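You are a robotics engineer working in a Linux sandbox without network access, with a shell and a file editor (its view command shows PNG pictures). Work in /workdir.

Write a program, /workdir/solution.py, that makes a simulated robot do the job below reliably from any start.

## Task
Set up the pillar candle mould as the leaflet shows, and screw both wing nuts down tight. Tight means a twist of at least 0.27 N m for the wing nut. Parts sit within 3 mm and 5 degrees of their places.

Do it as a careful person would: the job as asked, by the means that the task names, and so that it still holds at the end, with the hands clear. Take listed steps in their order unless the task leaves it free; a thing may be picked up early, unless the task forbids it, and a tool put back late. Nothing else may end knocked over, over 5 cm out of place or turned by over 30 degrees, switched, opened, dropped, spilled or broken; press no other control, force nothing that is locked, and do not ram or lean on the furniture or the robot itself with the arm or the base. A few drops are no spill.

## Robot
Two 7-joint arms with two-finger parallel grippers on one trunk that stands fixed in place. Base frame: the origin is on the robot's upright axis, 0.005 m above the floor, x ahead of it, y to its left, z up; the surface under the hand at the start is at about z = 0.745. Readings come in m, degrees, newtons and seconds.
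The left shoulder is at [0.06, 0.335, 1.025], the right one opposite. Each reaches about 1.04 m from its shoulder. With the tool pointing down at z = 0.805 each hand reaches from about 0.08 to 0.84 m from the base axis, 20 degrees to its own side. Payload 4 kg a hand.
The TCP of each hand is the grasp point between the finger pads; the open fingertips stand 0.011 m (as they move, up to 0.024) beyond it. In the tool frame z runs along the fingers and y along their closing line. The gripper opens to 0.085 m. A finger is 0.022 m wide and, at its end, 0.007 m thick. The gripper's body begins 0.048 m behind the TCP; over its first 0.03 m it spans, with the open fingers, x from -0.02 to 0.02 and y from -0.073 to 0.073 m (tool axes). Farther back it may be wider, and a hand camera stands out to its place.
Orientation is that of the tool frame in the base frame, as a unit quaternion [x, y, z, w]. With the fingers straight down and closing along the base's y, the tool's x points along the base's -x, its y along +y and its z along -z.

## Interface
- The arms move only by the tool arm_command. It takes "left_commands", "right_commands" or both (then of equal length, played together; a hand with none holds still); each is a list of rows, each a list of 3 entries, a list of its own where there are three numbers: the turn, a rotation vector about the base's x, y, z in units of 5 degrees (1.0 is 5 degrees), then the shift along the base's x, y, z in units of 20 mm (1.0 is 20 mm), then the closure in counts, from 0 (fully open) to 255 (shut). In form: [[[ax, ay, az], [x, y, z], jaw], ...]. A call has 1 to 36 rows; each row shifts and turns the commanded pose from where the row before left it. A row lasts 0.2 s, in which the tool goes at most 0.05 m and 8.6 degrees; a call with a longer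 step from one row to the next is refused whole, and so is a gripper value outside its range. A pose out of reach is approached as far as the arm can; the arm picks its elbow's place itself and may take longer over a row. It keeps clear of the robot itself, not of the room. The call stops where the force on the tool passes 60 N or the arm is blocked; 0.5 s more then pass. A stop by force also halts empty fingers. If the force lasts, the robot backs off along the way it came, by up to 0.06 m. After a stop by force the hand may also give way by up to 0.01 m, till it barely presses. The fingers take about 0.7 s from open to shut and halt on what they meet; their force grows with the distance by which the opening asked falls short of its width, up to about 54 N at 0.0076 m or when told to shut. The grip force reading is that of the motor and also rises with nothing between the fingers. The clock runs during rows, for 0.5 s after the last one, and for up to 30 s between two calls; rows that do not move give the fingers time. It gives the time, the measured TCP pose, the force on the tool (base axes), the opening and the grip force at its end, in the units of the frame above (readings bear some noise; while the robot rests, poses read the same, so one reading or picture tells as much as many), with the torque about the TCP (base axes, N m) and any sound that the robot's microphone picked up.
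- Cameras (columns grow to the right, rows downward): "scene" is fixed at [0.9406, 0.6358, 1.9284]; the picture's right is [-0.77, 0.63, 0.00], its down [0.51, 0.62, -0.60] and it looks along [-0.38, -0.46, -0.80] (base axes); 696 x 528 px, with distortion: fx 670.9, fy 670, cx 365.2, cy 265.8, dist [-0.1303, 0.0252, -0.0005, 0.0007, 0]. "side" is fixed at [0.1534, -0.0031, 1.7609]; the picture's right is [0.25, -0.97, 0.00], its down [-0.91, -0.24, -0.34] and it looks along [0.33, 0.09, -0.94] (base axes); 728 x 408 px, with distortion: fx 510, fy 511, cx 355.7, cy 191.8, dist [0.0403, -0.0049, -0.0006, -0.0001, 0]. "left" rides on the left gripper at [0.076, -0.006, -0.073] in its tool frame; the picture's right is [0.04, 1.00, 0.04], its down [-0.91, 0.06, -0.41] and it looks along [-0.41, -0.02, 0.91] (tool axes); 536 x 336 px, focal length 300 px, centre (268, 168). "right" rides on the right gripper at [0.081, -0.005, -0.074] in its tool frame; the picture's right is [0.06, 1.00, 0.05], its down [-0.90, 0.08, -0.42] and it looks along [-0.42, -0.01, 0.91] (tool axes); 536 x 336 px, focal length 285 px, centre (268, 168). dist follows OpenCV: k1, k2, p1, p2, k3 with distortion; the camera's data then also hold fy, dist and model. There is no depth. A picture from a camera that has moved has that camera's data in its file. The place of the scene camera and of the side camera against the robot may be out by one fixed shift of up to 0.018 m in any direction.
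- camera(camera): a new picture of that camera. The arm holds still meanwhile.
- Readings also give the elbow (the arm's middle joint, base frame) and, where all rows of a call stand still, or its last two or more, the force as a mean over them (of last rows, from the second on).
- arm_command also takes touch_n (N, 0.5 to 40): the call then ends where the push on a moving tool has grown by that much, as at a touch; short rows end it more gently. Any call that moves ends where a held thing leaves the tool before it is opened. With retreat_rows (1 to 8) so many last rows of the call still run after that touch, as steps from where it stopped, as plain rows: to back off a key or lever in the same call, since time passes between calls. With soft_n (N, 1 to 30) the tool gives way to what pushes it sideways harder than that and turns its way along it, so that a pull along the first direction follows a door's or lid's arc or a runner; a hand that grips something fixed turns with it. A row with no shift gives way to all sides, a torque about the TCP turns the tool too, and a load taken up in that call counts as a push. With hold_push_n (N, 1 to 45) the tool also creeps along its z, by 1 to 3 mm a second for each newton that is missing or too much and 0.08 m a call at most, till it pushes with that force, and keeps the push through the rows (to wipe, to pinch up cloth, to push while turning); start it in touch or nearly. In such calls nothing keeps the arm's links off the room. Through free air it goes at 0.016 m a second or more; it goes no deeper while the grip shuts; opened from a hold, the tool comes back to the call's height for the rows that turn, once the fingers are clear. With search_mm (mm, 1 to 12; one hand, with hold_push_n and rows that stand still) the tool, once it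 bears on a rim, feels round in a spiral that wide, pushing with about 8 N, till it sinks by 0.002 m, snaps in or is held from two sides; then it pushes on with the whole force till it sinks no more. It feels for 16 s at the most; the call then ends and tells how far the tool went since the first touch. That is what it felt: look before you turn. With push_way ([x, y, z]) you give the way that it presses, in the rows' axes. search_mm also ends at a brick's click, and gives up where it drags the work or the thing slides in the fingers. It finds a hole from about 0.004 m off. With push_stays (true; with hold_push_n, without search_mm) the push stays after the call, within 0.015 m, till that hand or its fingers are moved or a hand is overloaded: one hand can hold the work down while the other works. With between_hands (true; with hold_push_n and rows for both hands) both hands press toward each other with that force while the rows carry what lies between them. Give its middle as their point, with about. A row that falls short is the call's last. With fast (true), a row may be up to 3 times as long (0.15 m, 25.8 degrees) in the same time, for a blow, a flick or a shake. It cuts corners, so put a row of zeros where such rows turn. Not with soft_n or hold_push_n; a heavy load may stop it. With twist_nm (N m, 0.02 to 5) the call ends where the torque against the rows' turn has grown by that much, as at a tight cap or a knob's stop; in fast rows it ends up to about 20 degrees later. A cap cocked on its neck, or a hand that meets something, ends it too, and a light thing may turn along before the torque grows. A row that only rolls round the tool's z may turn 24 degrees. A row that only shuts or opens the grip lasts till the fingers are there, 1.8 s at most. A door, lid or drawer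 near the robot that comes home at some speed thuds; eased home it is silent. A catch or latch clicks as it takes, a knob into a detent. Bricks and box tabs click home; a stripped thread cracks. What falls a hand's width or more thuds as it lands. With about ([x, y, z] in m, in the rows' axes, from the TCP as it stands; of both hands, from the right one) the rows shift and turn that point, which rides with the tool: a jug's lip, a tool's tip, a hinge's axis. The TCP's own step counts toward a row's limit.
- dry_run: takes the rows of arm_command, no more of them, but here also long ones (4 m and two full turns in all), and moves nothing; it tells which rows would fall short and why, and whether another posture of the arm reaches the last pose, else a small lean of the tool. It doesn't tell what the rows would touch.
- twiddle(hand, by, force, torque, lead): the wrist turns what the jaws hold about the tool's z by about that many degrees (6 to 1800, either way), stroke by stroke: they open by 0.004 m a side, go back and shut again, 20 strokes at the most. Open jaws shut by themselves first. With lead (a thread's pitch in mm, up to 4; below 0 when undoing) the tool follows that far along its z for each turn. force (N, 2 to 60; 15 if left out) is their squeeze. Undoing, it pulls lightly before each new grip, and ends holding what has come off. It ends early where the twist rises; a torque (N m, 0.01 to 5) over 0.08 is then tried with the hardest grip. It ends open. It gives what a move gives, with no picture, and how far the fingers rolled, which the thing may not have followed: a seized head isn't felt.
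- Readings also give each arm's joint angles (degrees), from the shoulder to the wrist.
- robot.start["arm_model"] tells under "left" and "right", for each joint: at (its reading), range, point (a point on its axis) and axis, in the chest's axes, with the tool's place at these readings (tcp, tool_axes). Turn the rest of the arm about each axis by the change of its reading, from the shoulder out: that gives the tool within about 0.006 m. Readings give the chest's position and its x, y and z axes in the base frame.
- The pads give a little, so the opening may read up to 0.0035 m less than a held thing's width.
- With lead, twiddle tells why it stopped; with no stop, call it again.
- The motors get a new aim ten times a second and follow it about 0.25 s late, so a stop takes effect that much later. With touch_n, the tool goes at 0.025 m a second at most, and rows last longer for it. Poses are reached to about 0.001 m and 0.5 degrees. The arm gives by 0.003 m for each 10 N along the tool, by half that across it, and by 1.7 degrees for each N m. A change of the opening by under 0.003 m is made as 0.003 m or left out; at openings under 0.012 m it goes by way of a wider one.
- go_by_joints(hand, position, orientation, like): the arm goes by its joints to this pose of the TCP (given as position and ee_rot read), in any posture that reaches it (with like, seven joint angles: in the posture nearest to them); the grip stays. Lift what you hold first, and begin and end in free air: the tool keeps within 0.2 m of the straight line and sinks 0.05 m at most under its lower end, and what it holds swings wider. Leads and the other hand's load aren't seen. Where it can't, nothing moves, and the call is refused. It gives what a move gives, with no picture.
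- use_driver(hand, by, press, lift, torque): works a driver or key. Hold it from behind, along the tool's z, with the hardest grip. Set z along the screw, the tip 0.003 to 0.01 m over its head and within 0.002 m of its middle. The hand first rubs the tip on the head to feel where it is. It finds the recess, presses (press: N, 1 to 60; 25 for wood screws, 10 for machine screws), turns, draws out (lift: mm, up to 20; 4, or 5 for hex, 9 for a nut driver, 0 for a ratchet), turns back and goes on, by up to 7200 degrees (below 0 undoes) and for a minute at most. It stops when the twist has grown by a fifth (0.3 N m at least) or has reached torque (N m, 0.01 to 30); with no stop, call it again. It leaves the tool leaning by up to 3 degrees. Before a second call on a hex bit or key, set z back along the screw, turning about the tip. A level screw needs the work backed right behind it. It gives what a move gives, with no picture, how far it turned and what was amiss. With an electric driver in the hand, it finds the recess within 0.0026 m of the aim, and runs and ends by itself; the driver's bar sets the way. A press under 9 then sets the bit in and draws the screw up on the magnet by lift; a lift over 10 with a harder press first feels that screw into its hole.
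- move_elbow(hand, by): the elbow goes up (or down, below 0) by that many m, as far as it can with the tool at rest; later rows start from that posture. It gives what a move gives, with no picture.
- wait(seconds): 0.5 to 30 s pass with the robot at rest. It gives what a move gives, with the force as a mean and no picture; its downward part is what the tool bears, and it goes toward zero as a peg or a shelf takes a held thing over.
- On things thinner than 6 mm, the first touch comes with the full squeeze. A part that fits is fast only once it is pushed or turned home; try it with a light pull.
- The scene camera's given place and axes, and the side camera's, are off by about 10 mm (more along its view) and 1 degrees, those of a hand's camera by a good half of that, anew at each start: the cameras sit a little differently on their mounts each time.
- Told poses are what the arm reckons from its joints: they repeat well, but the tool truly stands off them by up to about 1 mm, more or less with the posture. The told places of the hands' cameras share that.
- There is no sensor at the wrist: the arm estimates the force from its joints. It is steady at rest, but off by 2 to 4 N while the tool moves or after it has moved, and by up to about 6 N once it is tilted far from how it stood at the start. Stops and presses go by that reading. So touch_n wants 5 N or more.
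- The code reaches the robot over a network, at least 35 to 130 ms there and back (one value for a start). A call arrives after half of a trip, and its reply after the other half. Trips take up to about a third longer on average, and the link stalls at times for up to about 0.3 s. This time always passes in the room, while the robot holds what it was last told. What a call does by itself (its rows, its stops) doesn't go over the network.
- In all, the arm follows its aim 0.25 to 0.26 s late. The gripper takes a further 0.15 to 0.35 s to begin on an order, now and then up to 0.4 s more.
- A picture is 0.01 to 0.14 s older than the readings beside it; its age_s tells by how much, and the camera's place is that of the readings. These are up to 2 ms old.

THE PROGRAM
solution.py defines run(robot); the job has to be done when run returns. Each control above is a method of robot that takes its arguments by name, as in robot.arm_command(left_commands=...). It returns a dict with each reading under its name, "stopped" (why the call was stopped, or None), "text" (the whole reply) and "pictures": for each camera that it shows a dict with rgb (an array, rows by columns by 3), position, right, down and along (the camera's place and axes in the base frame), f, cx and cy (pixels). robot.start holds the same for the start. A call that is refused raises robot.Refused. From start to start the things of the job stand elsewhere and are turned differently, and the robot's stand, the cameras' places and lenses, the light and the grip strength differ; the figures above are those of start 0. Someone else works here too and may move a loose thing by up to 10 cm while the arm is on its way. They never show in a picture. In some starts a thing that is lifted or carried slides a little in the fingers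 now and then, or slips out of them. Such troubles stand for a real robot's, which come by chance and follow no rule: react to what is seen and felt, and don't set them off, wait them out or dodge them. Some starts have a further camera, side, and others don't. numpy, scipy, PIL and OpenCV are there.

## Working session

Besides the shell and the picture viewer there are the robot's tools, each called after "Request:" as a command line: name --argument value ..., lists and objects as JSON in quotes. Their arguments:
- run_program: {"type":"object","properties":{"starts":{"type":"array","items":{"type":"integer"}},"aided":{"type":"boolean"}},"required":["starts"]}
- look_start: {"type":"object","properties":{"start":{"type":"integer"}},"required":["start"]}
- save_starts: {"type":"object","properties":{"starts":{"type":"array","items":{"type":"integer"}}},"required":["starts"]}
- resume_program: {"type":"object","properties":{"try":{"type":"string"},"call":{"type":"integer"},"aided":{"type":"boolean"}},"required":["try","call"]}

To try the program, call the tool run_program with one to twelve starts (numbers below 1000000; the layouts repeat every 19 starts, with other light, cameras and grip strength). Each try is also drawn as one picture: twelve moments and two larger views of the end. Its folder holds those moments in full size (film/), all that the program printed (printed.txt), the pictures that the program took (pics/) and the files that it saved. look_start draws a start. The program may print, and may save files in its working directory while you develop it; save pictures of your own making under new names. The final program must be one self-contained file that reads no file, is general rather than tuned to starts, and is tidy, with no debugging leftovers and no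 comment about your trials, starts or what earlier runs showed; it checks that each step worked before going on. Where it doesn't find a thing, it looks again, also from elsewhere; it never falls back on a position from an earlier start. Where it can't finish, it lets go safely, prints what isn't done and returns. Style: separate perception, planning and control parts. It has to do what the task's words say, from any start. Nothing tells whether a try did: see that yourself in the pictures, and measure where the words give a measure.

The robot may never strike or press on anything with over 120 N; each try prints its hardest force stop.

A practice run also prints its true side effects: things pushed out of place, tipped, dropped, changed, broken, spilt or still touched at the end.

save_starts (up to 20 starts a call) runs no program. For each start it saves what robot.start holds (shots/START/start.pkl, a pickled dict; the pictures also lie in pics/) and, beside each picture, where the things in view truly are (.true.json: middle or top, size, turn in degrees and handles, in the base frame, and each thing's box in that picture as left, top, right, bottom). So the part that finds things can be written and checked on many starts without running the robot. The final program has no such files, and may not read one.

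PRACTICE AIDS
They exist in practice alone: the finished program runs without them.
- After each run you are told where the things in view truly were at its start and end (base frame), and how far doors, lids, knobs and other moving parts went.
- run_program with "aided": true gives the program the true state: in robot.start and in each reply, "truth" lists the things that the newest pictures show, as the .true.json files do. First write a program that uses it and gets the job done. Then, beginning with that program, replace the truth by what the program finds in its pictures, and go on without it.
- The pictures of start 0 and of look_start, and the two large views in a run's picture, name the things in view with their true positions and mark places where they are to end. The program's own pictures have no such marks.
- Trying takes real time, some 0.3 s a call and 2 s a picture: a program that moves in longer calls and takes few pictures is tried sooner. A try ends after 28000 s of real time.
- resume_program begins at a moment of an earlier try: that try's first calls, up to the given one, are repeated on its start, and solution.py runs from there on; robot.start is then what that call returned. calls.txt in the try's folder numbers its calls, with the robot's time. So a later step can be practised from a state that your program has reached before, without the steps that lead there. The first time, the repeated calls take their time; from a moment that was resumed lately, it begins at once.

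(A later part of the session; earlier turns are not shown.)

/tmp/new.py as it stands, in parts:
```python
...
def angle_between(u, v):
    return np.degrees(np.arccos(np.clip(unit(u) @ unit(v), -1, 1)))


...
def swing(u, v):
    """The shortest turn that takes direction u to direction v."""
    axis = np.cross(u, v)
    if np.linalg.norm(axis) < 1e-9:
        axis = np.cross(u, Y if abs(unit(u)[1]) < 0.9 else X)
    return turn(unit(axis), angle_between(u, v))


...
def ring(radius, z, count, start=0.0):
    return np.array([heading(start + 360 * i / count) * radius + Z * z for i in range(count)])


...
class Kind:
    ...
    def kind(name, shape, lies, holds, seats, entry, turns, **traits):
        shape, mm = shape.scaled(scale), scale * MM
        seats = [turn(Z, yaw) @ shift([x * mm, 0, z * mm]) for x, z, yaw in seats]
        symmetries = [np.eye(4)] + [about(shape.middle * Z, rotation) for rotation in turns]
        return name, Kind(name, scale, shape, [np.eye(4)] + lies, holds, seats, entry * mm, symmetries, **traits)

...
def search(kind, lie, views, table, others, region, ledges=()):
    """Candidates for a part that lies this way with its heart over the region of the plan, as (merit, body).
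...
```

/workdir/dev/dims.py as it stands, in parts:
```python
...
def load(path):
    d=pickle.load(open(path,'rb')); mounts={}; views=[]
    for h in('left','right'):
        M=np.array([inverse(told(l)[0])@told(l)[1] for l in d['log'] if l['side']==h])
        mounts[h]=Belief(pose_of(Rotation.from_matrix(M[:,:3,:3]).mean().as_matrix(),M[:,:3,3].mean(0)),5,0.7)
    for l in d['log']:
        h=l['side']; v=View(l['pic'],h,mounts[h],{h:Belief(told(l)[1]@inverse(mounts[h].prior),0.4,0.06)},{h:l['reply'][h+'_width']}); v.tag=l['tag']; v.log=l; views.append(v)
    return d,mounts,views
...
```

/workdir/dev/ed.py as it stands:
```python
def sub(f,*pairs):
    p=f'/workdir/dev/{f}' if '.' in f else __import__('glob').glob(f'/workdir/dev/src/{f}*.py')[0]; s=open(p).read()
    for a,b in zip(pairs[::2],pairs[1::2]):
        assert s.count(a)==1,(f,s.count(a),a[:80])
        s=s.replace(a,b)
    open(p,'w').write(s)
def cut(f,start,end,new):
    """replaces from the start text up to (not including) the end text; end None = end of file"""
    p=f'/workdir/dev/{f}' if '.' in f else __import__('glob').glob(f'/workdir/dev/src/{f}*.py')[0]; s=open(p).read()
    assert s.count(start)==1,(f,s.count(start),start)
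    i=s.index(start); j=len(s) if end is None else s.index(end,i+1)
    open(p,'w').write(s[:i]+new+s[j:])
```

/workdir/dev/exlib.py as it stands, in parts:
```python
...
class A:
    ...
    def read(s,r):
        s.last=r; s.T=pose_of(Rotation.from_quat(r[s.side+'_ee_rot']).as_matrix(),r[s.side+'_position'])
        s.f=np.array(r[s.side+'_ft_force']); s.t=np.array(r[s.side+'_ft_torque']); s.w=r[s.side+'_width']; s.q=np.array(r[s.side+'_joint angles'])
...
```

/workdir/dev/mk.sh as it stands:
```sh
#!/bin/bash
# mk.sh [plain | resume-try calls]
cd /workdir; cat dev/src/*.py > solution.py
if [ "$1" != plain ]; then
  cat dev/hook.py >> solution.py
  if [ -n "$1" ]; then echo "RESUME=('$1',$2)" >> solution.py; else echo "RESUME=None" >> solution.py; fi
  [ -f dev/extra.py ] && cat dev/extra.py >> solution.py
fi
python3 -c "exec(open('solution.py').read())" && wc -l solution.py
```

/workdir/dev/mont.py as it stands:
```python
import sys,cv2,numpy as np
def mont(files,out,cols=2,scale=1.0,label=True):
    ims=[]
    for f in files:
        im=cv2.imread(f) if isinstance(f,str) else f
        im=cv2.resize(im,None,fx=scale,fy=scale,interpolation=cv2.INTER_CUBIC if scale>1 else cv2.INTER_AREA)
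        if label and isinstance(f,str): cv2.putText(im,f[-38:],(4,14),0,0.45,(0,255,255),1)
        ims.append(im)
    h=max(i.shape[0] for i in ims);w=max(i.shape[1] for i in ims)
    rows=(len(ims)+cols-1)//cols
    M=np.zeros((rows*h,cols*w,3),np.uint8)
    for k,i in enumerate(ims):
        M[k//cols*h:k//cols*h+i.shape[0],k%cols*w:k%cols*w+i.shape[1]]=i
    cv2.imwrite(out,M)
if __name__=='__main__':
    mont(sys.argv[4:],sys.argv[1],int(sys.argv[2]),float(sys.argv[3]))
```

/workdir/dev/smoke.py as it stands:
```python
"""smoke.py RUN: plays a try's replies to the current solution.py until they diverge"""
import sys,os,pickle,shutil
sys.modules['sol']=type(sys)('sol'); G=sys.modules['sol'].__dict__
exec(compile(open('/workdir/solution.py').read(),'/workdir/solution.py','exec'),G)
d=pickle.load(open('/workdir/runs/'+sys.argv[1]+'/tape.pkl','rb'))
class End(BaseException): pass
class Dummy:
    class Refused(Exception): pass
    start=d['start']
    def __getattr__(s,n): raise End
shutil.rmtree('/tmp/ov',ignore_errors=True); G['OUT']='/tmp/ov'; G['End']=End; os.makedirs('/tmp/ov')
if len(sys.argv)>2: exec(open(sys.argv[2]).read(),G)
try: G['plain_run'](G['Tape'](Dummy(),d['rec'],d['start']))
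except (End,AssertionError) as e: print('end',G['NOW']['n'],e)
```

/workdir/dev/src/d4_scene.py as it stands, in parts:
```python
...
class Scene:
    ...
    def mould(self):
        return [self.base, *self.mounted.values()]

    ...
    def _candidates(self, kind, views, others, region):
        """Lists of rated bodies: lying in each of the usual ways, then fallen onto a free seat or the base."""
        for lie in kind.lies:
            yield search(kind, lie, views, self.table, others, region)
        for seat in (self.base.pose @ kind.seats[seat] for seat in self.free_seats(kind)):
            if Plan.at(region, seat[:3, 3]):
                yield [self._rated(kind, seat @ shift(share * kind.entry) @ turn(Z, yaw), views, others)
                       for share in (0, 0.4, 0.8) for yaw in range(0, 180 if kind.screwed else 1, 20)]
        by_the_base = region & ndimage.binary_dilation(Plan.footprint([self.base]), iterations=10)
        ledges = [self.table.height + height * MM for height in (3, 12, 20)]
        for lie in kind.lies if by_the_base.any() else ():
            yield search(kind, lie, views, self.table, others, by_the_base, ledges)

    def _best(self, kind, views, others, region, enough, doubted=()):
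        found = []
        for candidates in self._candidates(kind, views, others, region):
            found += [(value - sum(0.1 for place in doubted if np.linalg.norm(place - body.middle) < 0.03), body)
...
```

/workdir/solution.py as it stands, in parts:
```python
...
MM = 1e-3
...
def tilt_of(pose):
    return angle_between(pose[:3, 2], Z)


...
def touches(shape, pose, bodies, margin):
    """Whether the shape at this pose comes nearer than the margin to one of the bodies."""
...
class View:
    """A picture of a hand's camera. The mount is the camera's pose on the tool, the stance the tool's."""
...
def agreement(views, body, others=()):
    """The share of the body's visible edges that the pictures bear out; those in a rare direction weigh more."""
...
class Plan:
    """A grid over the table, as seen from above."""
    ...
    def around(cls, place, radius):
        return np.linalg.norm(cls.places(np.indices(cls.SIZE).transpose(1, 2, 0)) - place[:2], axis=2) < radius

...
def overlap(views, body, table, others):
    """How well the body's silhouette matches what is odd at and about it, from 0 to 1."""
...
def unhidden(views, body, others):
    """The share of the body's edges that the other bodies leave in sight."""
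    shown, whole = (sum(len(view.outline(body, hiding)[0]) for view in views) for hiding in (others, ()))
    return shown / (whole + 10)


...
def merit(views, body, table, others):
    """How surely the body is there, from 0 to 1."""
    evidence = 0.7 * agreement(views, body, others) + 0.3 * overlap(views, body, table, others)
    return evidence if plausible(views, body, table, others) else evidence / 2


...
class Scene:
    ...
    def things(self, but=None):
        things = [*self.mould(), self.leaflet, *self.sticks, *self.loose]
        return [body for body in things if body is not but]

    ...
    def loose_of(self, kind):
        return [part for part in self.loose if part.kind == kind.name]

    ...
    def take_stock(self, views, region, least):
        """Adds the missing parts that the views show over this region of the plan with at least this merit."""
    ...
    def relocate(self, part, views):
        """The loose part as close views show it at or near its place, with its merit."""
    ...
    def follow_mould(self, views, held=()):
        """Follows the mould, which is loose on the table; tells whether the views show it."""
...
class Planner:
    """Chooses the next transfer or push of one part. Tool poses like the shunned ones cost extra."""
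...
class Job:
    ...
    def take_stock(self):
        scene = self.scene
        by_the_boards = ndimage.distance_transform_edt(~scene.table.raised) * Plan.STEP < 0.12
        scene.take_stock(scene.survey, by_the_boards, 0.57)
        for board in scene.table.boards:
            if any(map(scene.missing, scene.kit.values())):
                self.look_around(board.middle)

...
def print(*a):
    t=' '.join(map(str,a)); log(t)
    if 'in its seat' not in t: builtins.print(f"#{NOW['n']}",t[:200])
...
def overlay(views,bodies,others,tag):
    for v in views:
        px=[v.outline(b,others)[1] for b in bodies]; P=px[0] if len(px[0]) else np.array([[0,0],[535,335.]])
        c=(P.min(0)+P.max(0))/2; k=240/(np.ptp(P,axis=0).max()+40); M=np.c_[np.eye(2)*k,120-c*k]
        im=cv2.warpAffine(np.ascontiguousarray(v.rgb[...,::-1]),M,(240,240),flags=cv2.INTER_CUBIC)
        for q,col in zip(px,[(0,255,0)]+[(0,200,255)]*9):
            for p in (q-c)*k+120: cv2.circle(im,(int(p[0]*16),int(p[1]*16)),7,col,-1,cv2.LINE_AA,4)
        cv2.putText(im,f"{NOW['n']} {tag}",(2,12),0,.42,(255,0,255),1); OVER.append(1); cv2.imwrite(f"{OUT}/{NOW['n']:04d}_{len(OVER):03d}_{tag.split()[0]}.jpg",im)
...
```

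View /workdir/view/h133.png

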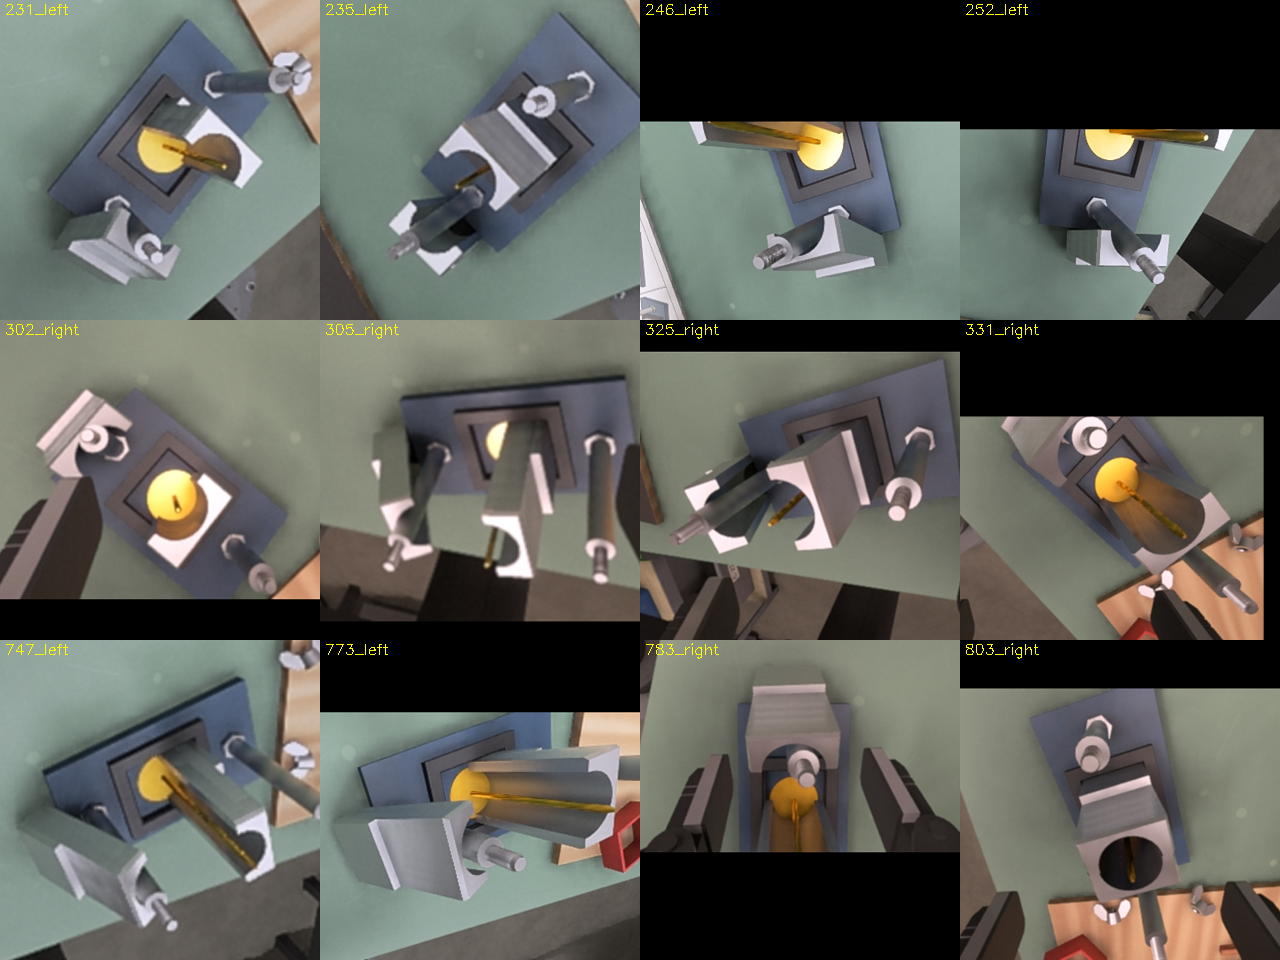

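```bash
cd /workdir; export OMP_NUM_THREADS=1 OPENBLAS_NUM_THREADS=1; dev/mk.sh; cat > /tmp/snap2.py <<'E'
_old=Planner.plan
def _p(s):
    if NOW['n']>120: pickle.dump((s.scene,{a.side:a.mount for a in s.arms},s.part),open('/tmp/s133.pkl','wb')); raise End
    return _old(s)
Planner.plan=_p
E
python3 dev/smoke.py 045_start133 /tmp/snap2.py | tail -1; cat > /tmp/h133.py <<'E'
import sys,glob,pickle,json,time
sys.modules['sol']=type(sys)('sol'); G=sys.modules['sol'].__dict__
exec(compile(open('/workdir/solution.py').read(),'sol','exec'),G); globals().update({k:v for k,v in G.items() if not k.startswith('__') and k!='print'})
import shutil,os; shutil.rmtree('/tmp/ov',ignore_errors=True); os.makedirs('/tmp/ov'); G['OUT']='/tmp/ov'
s,M,part=pickle.load(open('/tmp/s133.pkl','rb')); s.loose.remove(part)
def V(n):
    f=glob.glob(f'runs/042_start133/pics/{n}_*.json')[0]; p=json.load(open(f)); p['rgb']=cv2.imread(f[:-4]+'png')[...,::-1].copy(); return View(p,M[f.split('_')[-1][:-5]],0.085)
def tell(tag,views,b):
    o=s.things(b); o=[t for t in o if t not in s.loose_of('half')]; solids=[s.table.slab,*s.table.boards,*o]
    print(tag,b.middle/MM,f't{tilt_of(b.pose):.0f} merit {merit(views,b,s.table,o):.2f} agr {agreement(views,b,o):.2f} ovl {overlap(views,b,s.table,o):.2f} unh {unhidden(views,b,o):.2f} rests {touches(b.shape,b.pose,solids,6*MM)} sunk',[t.kind for t in solids if touches(b.shape,b.pose,[t],-5*MM)],f'{time.process_time():.0f}s'); overlay(views[:2],[b],o,tag)
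for far,near in (((231,235),(246,252)),((260,264),(246,252)),((267,270),(246,252)),((302,305),(325,331)),((346,349),(447,452)),((466,469),(568,573)),((587,590),(687,695))):
    views=[V(n) for n in far]; s.follow_mould(views); s.take_stock(views,Plan.around(s.base.middle,.22),.3)
    if not s.loose_of('half'): print(far,'none'); continue
    p=s.loose_of('half')[0]; tell(f'far{far[0]}',views,p)
    views=[V(n) for n in near]; s.follow_mould(views); m,b=s.relocate(p,views); tell(f'near{near[0]}',views,b); s.loose.remove(p)
E
python3 /tmp/h133.py; python3 dev/mont.py view/o133.png 8 0.7 /tmp/ov/*.jpg; sed -n 1,219p dev/src/c_parts.py | grep -n -A62 "^class Kind"
```

```text
2546 solution.py
end 124 
143:class Kind:
144-    """One kind of part.
145-
146-    lies are the attitudes in which it rests and seats its places on the base; entry leads from a seat to
147-    just outside it. Let go with a tilt of up to slack degrees about its x, it still falls upright.
148-    """
149-    name: str
150-    scale: float
151-    shape: Shape
152-    lies: list
153-    holds: list
154-    seats: list
155-    entry: np.ndarray
156-    symmetries: list
157-    squeeze: float = 1.0
158-    slack: float = 0.0
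159-    screwed: bool = False
160-
161-    def resting(self, attitude):
162-        """The pose in this attitude with the middle over the origin and the lowest point on its level."""
163-        middle, skin = apply(attitude, self.shape.middle), apply(attitude, self.shape.skin)
164-        return shift(-np.r_[middle[:2], skin[:, 2].min()]) @ attitude
165-
166-    def levelled(self, pose):
167-        """Of the like poses the one with z, and then y, most upward; it is set upright if it nearly is."""
168-        pose = min((pose @ same for same in self.symmetries),
169-                   key=lambda other: (round(tilt_of(other)), other[2, 1] < -0.3))
170-        upright = about(apply(pose, self.shape.middle), swing(pose[:3, 2], Z)) @ pose
171-        return upright if np.linalg.norm(apply(upright - pose, self.shape.skin), axis=1).max() < 2 * MM else pose
172-
173-    def sits(self, offset):
174-        """Whether a part with this pose against its seat is properly in it; a nut may be anywhere on its thread."""
175-        way = apply(offset, self.shape.middle) - self.shape.middle
176-        if self.screwed:
177-            return np.linalg.norm(way * [1, 1, 0.25]) < 2.5 * MM and tilt_of(offset) < 4
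178-        return np.linalg.norm(way) < 2.5 * MM and apart(offset, np.eye(4))[1] < 4
179-
180-    def body(self, pose, *doubt):
181-        return Body(self.name, self.shape, Belief(pose, *doubt))
182-
183-
184-def make_kit(scale):
185-    """The kinds of parts by name, in the order of the leaflet."""
186-    def kind(name, shape, lies, holds, seats, entry, turns, **traits):
187-        shape, mm = shape.scaled(scale), scale * MM
188-        seats = [turn(Z, yaw) @ shift([x * mm, 0, z * mm]) for x, z, yaw in seats]
189-        symmetries = [np.eye(4)] + [about(shape.middle * Z, rotation) for rotation in turns]
190-        return name, Kind(name, scale, shape, [np.eye(4)] + lies, holds, seats, entry * mm, symmetries, **traits)
191-
192-    any_side = [turn(axis, 180) for axis in (X, Y, Z)]
193-    pin_holds = [Hold((0, 0, z), heading(way), 4, (14, 7, 3), cost=cost)
194-                 for z, cost in ((92, 0), (65, 2), (40, 3)) for way in range(0, 180, 30)]
195-    half_holds = [Hold((14, 0, 80), Y, 50, (14, 8, 2), (2.5,)), Hold((14, 0, 50), Y, 50, (8, 2), cost=2),
196-                  Hold((14, 0, 20), Y, 50, (14,), cost=3),
197-                  *(Hold((11, y, 75), X, 22, (12, 6), cost=4) for y in (-21.5, 21.5))]
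198-    band_holds = [Hold((0, 0, 11), Y, 57.2, (2, -2), (8,)), Hold((0, 0, 11), X, 51.2, (2, -2), (8,), cost=0.5),
199-                  *(Hold((0, y, 11), Y, 3, (2, -2), cost=6) for y in (-27.1, 27.1))]
200-    bar_holds = [*(Hold((x, 0, 5), Y, 20, (3.8, 2), cost=abs(x) / 12) for x in (0, 12, -12, 24, -24, 37, -37)),
201-                 Hold((0, 0, 5), Z, 10, (3, 0, -4), cost=3)]
202-    nut_holds = [Hold((0, 0, 16), X, 39, (10, 3.5, 2.7, 2, 1.3), (4, 6.5, 8)),
203-                 *(Hold((0, 0, 16), heading(roll), 38.6, abs(roll) / 3 + np.array([2, 1, 0]), (7,), cost=3)
204-                   for roll in (-15, -8, 8, 15))]
205-    half_lies = [turn(Y, -90), turn(Y, 93), turn(X, 90), turn(X, -90), turn(X, 180), turn(Y, 24)]Traceback (most recent call last):
  File "/tmp/h133.py", line 13, in <module>
    if not s.loose_of('half'): print(far,'none'); continue
           ~~~~~~~~~~^^^^^^^^
  File "sol", line 1080, in loose_of
AttributeError: 'str' object has no attribute 'name'
[ WARN:0@0.007] global loadsave.cpp:275 findDecoder imread_('/tmp/ov/*.jpg'): can't open/read file: check file path/integrity
Traceback (most recent call last):
  File "/workdir/dev/mont.py", line 16, in <module>
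    mont(sys.argv[4:],sys.argv[1],int(sys.argv[2]),float(sys.argv[3]))
    ~~~~^^^^^^^^^^^^^^^^^^^^^^^^^^^^^^^^^^^^^^^^^^^^^^^^^^^^^^^^^^^^^^
  File "/workdir/dev/mont.py", line 6, in mont
    im=cv2.resize(im,None,fx=scale,fy=scale,interpolation=cv2.INTER_CUBIC if scale>1 else cv2.INTER_AREA)
cv2.error: OpenCV(4.12.0) /io/opencv/modules/imgproc/src/resize.cpp:4208: error: (-215:Assertion failed) !ssize.empty() in function 'resize'
```

View /workdir/view/o133.png

```text
The path /workdir/view/o133.png does not exist. Please provide a valid path.
```

```bash
cd /workdir; export OMP_NUM_THREADS=1 OPENBLAS_NUM_THREADS=1; sed -i "s/loose_of('half')/loose_of(s.kit['half'])/g" /tmp/h133.py; python3 /tmp/h133.py && python3 dev/mont.py view/o133.png 8 0.7 /tmp/ov/*.jpg; sed -n 205,219p dev/src/c_parts.py
```

```text
far231 [530.1 -41.3 780. ] t92 merit 0.41 agr 0.50 ovl 0.20 unh 0.48 rests True sunk [] 16s
near246 [521.7   4.8 794.4] t25 merit 0.27 agr 0.49 ovl 0.66 unh 0.82 rests True sunk ['base'] 24s
far260 [552.5 -79.5 811.3] t0 merit 0.43 agr 0.61 ovl 0.00 unh 0.62 rests True sunk [] 39s
near246 [542.  -53.5 782.9] t87 merit 0.26 agr 0.37 ovl 0.00 unh 0.83 rests True sunk [] 43s
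far267 [ 503.4 -274.2  775.4] t85 merit 0.39 agr 0.52 ovl 0.09 unh 0.85 rests True sunk [] 55s
near246 [ 503.4 -274.2  775.4] t85 merit 0.00 agr 0.00 ovl 0.00 unh 0.00 rests True sunk [] 57s
far302 [ 706.8 -178.3  779.3] t91 merit 0.38 agr 0.50 ovl 0.08 unh 0.97 rests True sunk [] 71s
near325 [ 706.8 -178.3  779.3] t91 merit 0.00 agr 0.00 ovl 0.00 unh 0.00 rests True sunk [] 72s
far346 [ 474.4 -267.6  771. ] t89 merit 0.41 agr 0.41 ovl 0.41 unh 0.73 rests True sunk [] 86s
near447 [ 518.3 -272.4  780.6] t91 merit 0.27 agr 0.31 ovl 0.18 unh 0.57 rests True sunk [] 88s
far466 [523.4 -25.2 790.2] t94 merit 0.51 agr 0.46 ovl 0.65 unh 0.65 rests True sunk [] 103s
near568 [528.4   0.7 813.2] t0 merit 0.32 agr 0.34 ovl 0.28 unh 0.94 rests True sunk [] 112s
far587 [549.1 -77.4 811.8] t0 merit 0.43 agr 0.62 ovl 0.00 unh 0.68 rests True sunk [] 128s
near687 [562.6 -83.9 813.2] t179 merit 0.33 agr 0.41 ovl 0.13 unh 0.72 rests True sunk [] 135s
    half_lies = [turn(Y, -90), turn(Y, 93), turn(X, 90), turn(X, -90), turn(X, 180), turn(Y, 24)]
    nut_lies = [turn(X, tilt) @ turn(Z, roll)
                for tilt, roll in ((114, 0), (96, 0), (138, 0), (180, 0), (88, 20), (88, -20))]
    return dict([
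        kind("pin", pin_shape(), [turn(X, 100), turn(X, 18)], pin_holds, [(0, 8, 0)], Z * 19,
             [turn(Z, yaw) for yaw in range(30, 360, 30)]),
        kind("half", half_shape(), half_lies, half_holds, [(0.35, 12, 0), (0.35, 12, 180)], Z * 15 + X * 3.5, []),
        kind("band", band_shape(), [turn(X, 90), turn(Y, 90)], band_holds, [(0, 56.8, 0)], Z * 62, any_side,
             squeeze=5 * MM),
        kind("bar", bar_shape(), [turn(X, 90), turn(Y, 35), turn(Y, 50)], bar_holds, [(0, 112, 0)], Z * 26, any_side,
             slack=50),
        kind("nut", nut_shape(), nut_lies, nut_holds, [(POST_X, THREAD_TOP, 0), (POST_X, THREAD_TOP, 180)], Z * 9,
             [turn(Z, 180)], slack=26, screwed=True)])
```

View /workdir/view/o133.png

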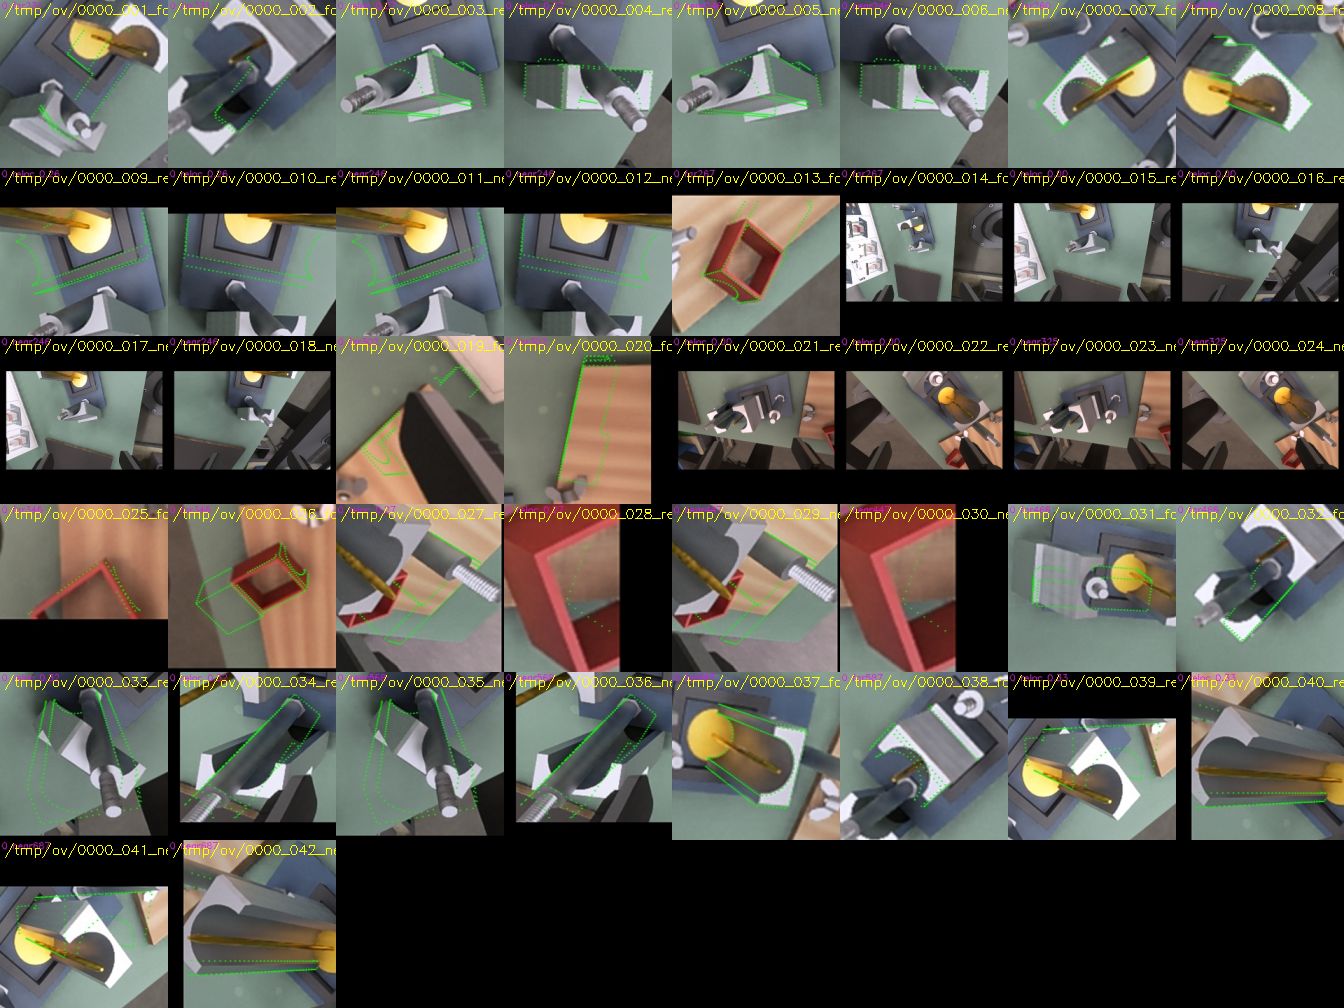

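```bash
cd /workdir; export OMP_NUM_THREADS=1 OPENBLAS_NUM_THREADS=1; grep -n -A5 -E "^def (ring|angle_between|swing)" dev/src/*.py | cut -d: -f2- | cut -c1-150; cat > /tmp/e.py <<'E'
from ed import *
sub('c_','''    def levelled(self, pose):''','''    def leanings(self):
        """Attitudes all round, about 20 degrees apart, in which the part may be propped up by something."""
        ups = [lie[2, :3] for lie in self.lies]
        for tilt in np.radians(np.arange(20, 180, 20)):
            for up in ring(np.sin(tilt), np.cos(tilt), 2 * round(8 * np.sin(tilt))):
                if all(angle_between(up @ same[:3, :3], other) > 15 for same in self.symmetries for other in ups):
                    ups.append(up)
                    yield swing(up, Z)

    def levelled(self, pose):''')
sub('d4','''        """Lists of rated bodies: lying in each of the usual ways, then fallen onto a free seat or the base."""''',
'''        """Lists of rated bodies: lying in the usual ways, fallen onto a free seat or the base, leaning on the mould."""''',
'''            yield search(kind, lie, views, self.table, others, by_the_base, ledges)
''','''            yield search(kind, lie, views, self.table, others, by_the_base, ledges)
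        by_the_mould = region & Plan.around(self.base.middle, 0.09 + kind.shape.radius / 2)
        for lie in kind.leanings() if by_the_mould.any() else ():
            yield search(kind, lie, views, self.table, others, by_the_mould)
''')
E
cd dev; PYTHONPATH=. python3 /tmp/e.py; cd ..; dev/mk.sh; sed -i "s/^def V(n):/print({k:len(list(v.leanings())) for k,v in s.kit.items()})\ndef V(n):/" /tmp/h133.py; python3 /tmp/h133.py && python3 dev/mont.py view/o133.png 8 0.7 /tmp/ov/*far*.jpg
```

```text
80:def angle_between(u, v):
dev/src/a_geometry.py-81-    return np.degrees(np.arccos(np.clip(unit(u) @ unit(v), -1, 1)))
dev/src/a_geometry.py-82-
dev/src/a_geometry.py-83-

3, 2], Z)
--
88:def swing(u, v):
dev/src/a_geometry.py-89-    """The shortest turn that takes direction u to direction v."""
dev/src/a_geometry.py-90-    axis = np.cross(u, v)

dev/src/a_geometry.py-92-        axis = np.cross(u, Y if abs(unit(u)[1]) < 0.9 else X)
dev/src/a_geometry.py-93-    return turn(unit(axis), angle_between(u, v))
--
129:def ring(radius, z, count, start=0.0):
dev/src/b_shape.py-130-    return np.array([heading(start + 360 * i / count) * radius + Z * z for i in range(count)])
dev/src/b_shape.py-131-
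dev/src/b_shape.py-132-

dev/src/b_shape.py-134-    """The corners of a level rectangle; a single number stands for a span about 0."""
2558 solution.py
{'pin': 6, 'half': 83, 'band': 21, 'bar': 20, 'nut': 37}
far231 [520.7   9.  795.6] t22 merit 0.79 agr 0.77 ovl 0.82 unh 0.84 rests True sunk [] 14s
near246 [520.3   9.  796.3] t23 merit 0.71 agr 0.70 ovl 0.73 unh 0.78 rests True sunk [] 15s
far260 [521.    8.8 795. ] t22 merit 0.77 agr 0.75 ovl 0.81 unh 0.88 rests True sunk [] 26s
near246 [520.3   9.  796.3] t23 merit 0.71 agr 0.70 ovl 0.73 unh 0.78 rests True sunk [] 27s
far267 [520.8   9.  795.5] t22 merit 0.69 agr 0.69 ovl 0.70 unh 0.91 rests True sunk [] 37s
near246 [520.3   9.  796.3] t23 merit 0.71 agr 0.70 ovl 0.73 unh 0.78 rests True sunk [] 38s
far302 [520.1   9.2 795. ] t22 merit 0.70 agr 0.73 ovl 0.63 unh 0.79 rests True sunk [] 49s
near325 [520.2   9.  794.7] t22 merit 0.81 agr 0.78 ovl 0.86 unh 0.88 rests True sunk [] 49s
far346 [520.3   9.1 794.7] t22 merit 0.62 agr 0.68 ovl 0.49 unh 0.90 rests True sunk [] 61s
near447 [520.5   8.6 795.2] t22 merit 0.70 agr 0.69 ovl 0.72 unh 0.92 rests True sunk [] 99s
far466 [520.1   9.1 795.3] t23 merit 0.64 agr 0.69 ovl 0.53 unh 0.89 rests True sunk [] 111s
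near568 [520.4   8.7 795.4] t22 merit 0.78 agr 0.86 ovl 0.59 unh 0.70 rests True sunk [] 111s
far587 [520.1   9.  795.9] t22 merit 0.65 agr 0.69 ovl 0.55 unh 0.89 rests True sunk [] 123s
near687 [520.9   9.  795.8] t22 merit 0.77 agr 0.76 ovl 0.79 unh 0.83 rests True sunk [] 124s
```

```bash
cd /workdir; export OMP_NUM_THREADS=1 OPENBLAS_NUM_THREADS=1; sed '/^for far,near/,$d' /tmp/h133.py > /tmp/fp.py; cat >> /tmp/fp.py <<'E'
views=[V(n) for n in (231,235)]; s.follow_mould(views); s.take_stock(views,Plan.around(s.base.middle,.22),.5)
for far in ((231,235),(260,264),(267,270),(302,305),(346,349),(466,469),(587,590)):
    views=[V(n) for n in far]; s.follow_mould(views); out=[]
    for k in s.kit.values():
        t=time.process_time(); reg=Plan.around(s.base.middle,0.09+k.shape.radius/2)
        r=[x[0] for lie in k.leanings() for x in search(k,lie,views,s.table,s.things(),reg)]
        out.append(f'{k.name} {max(r,default=0):.2f} ({time.process_time()-t:.0f}s)')
    print(far,*out)
E
python3 /tmp/fp.py > /tmp/fp.txt 2>&1 & printf "045_start129\n045_start133\n041_start118\n041_start37\n041_start102\n" | xargs -P1 -I{} sh -c 'python3 dev/smoke.py {} 2>&1 | tail -1'; wait; cat /tmp/fp.txt; awk 'length>120{print FILENAME": "FNR}' dev/src/*.py
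```

```text
#608 The mould is set up and both wing nuts are tight.
#674 The mould is set up and both wing nuts are tight.
#678 The mould is set up and both wing nuts are tight.
#620 The mould is set up and both wing nuts are tight.
#796 The mould is set up and both wing nuts are tight.
{'pin': 6, 'half': 83, 'band': 21, 'bar': 20, 'nut': 37}
(231, 235) pin 0.37 (2s) half 0.35 (14s) band 0.46 (3s) bar 0.34 (4s) nut 0.36 (4s)
(260, 264) pin 0.49 (2s) half 0.33 (17s) band 0.41 (4s) bar 0.38 (4s) nut 0.39 (4s)
(267, 270) pin 0.47 (1s) half 0.33 (3s) band 0.00 (0s) bar 0.50 (2s) nut 0.43 (1s)
(302, 305) pin 0.00 (0s) half 0.00 (2s) band 0.00 (0s) bar 0.00 (0s) nut 0.00 (1s)
(346, 349) pin 0.34 (2s) half 0.24 (3s) band 0.32 (1s) bar 0.33 (2s) nut 0.39 (3s)
(466, 469) pin 0.41 (2s) half 0.35 (4s) band 0.32 (1s) bar 0.33 (3s) nut 0.44 (3s)
(587, 590) pin 0.34 (2s) half 0.29 (3s) band 0.22 (1s) bar 0.29 (2s) nut 0.45 (1s)
```

```bash
cd /workdir; dev/mk.sh plain; awk 'length>120{print FILENAME": "FNR}' solution.py; cp solution.py dev/final_v3.py; diff dev/final_v2.py solution.py | grep -c '^[<>]'
```

```text
2446 solution.py
64
```

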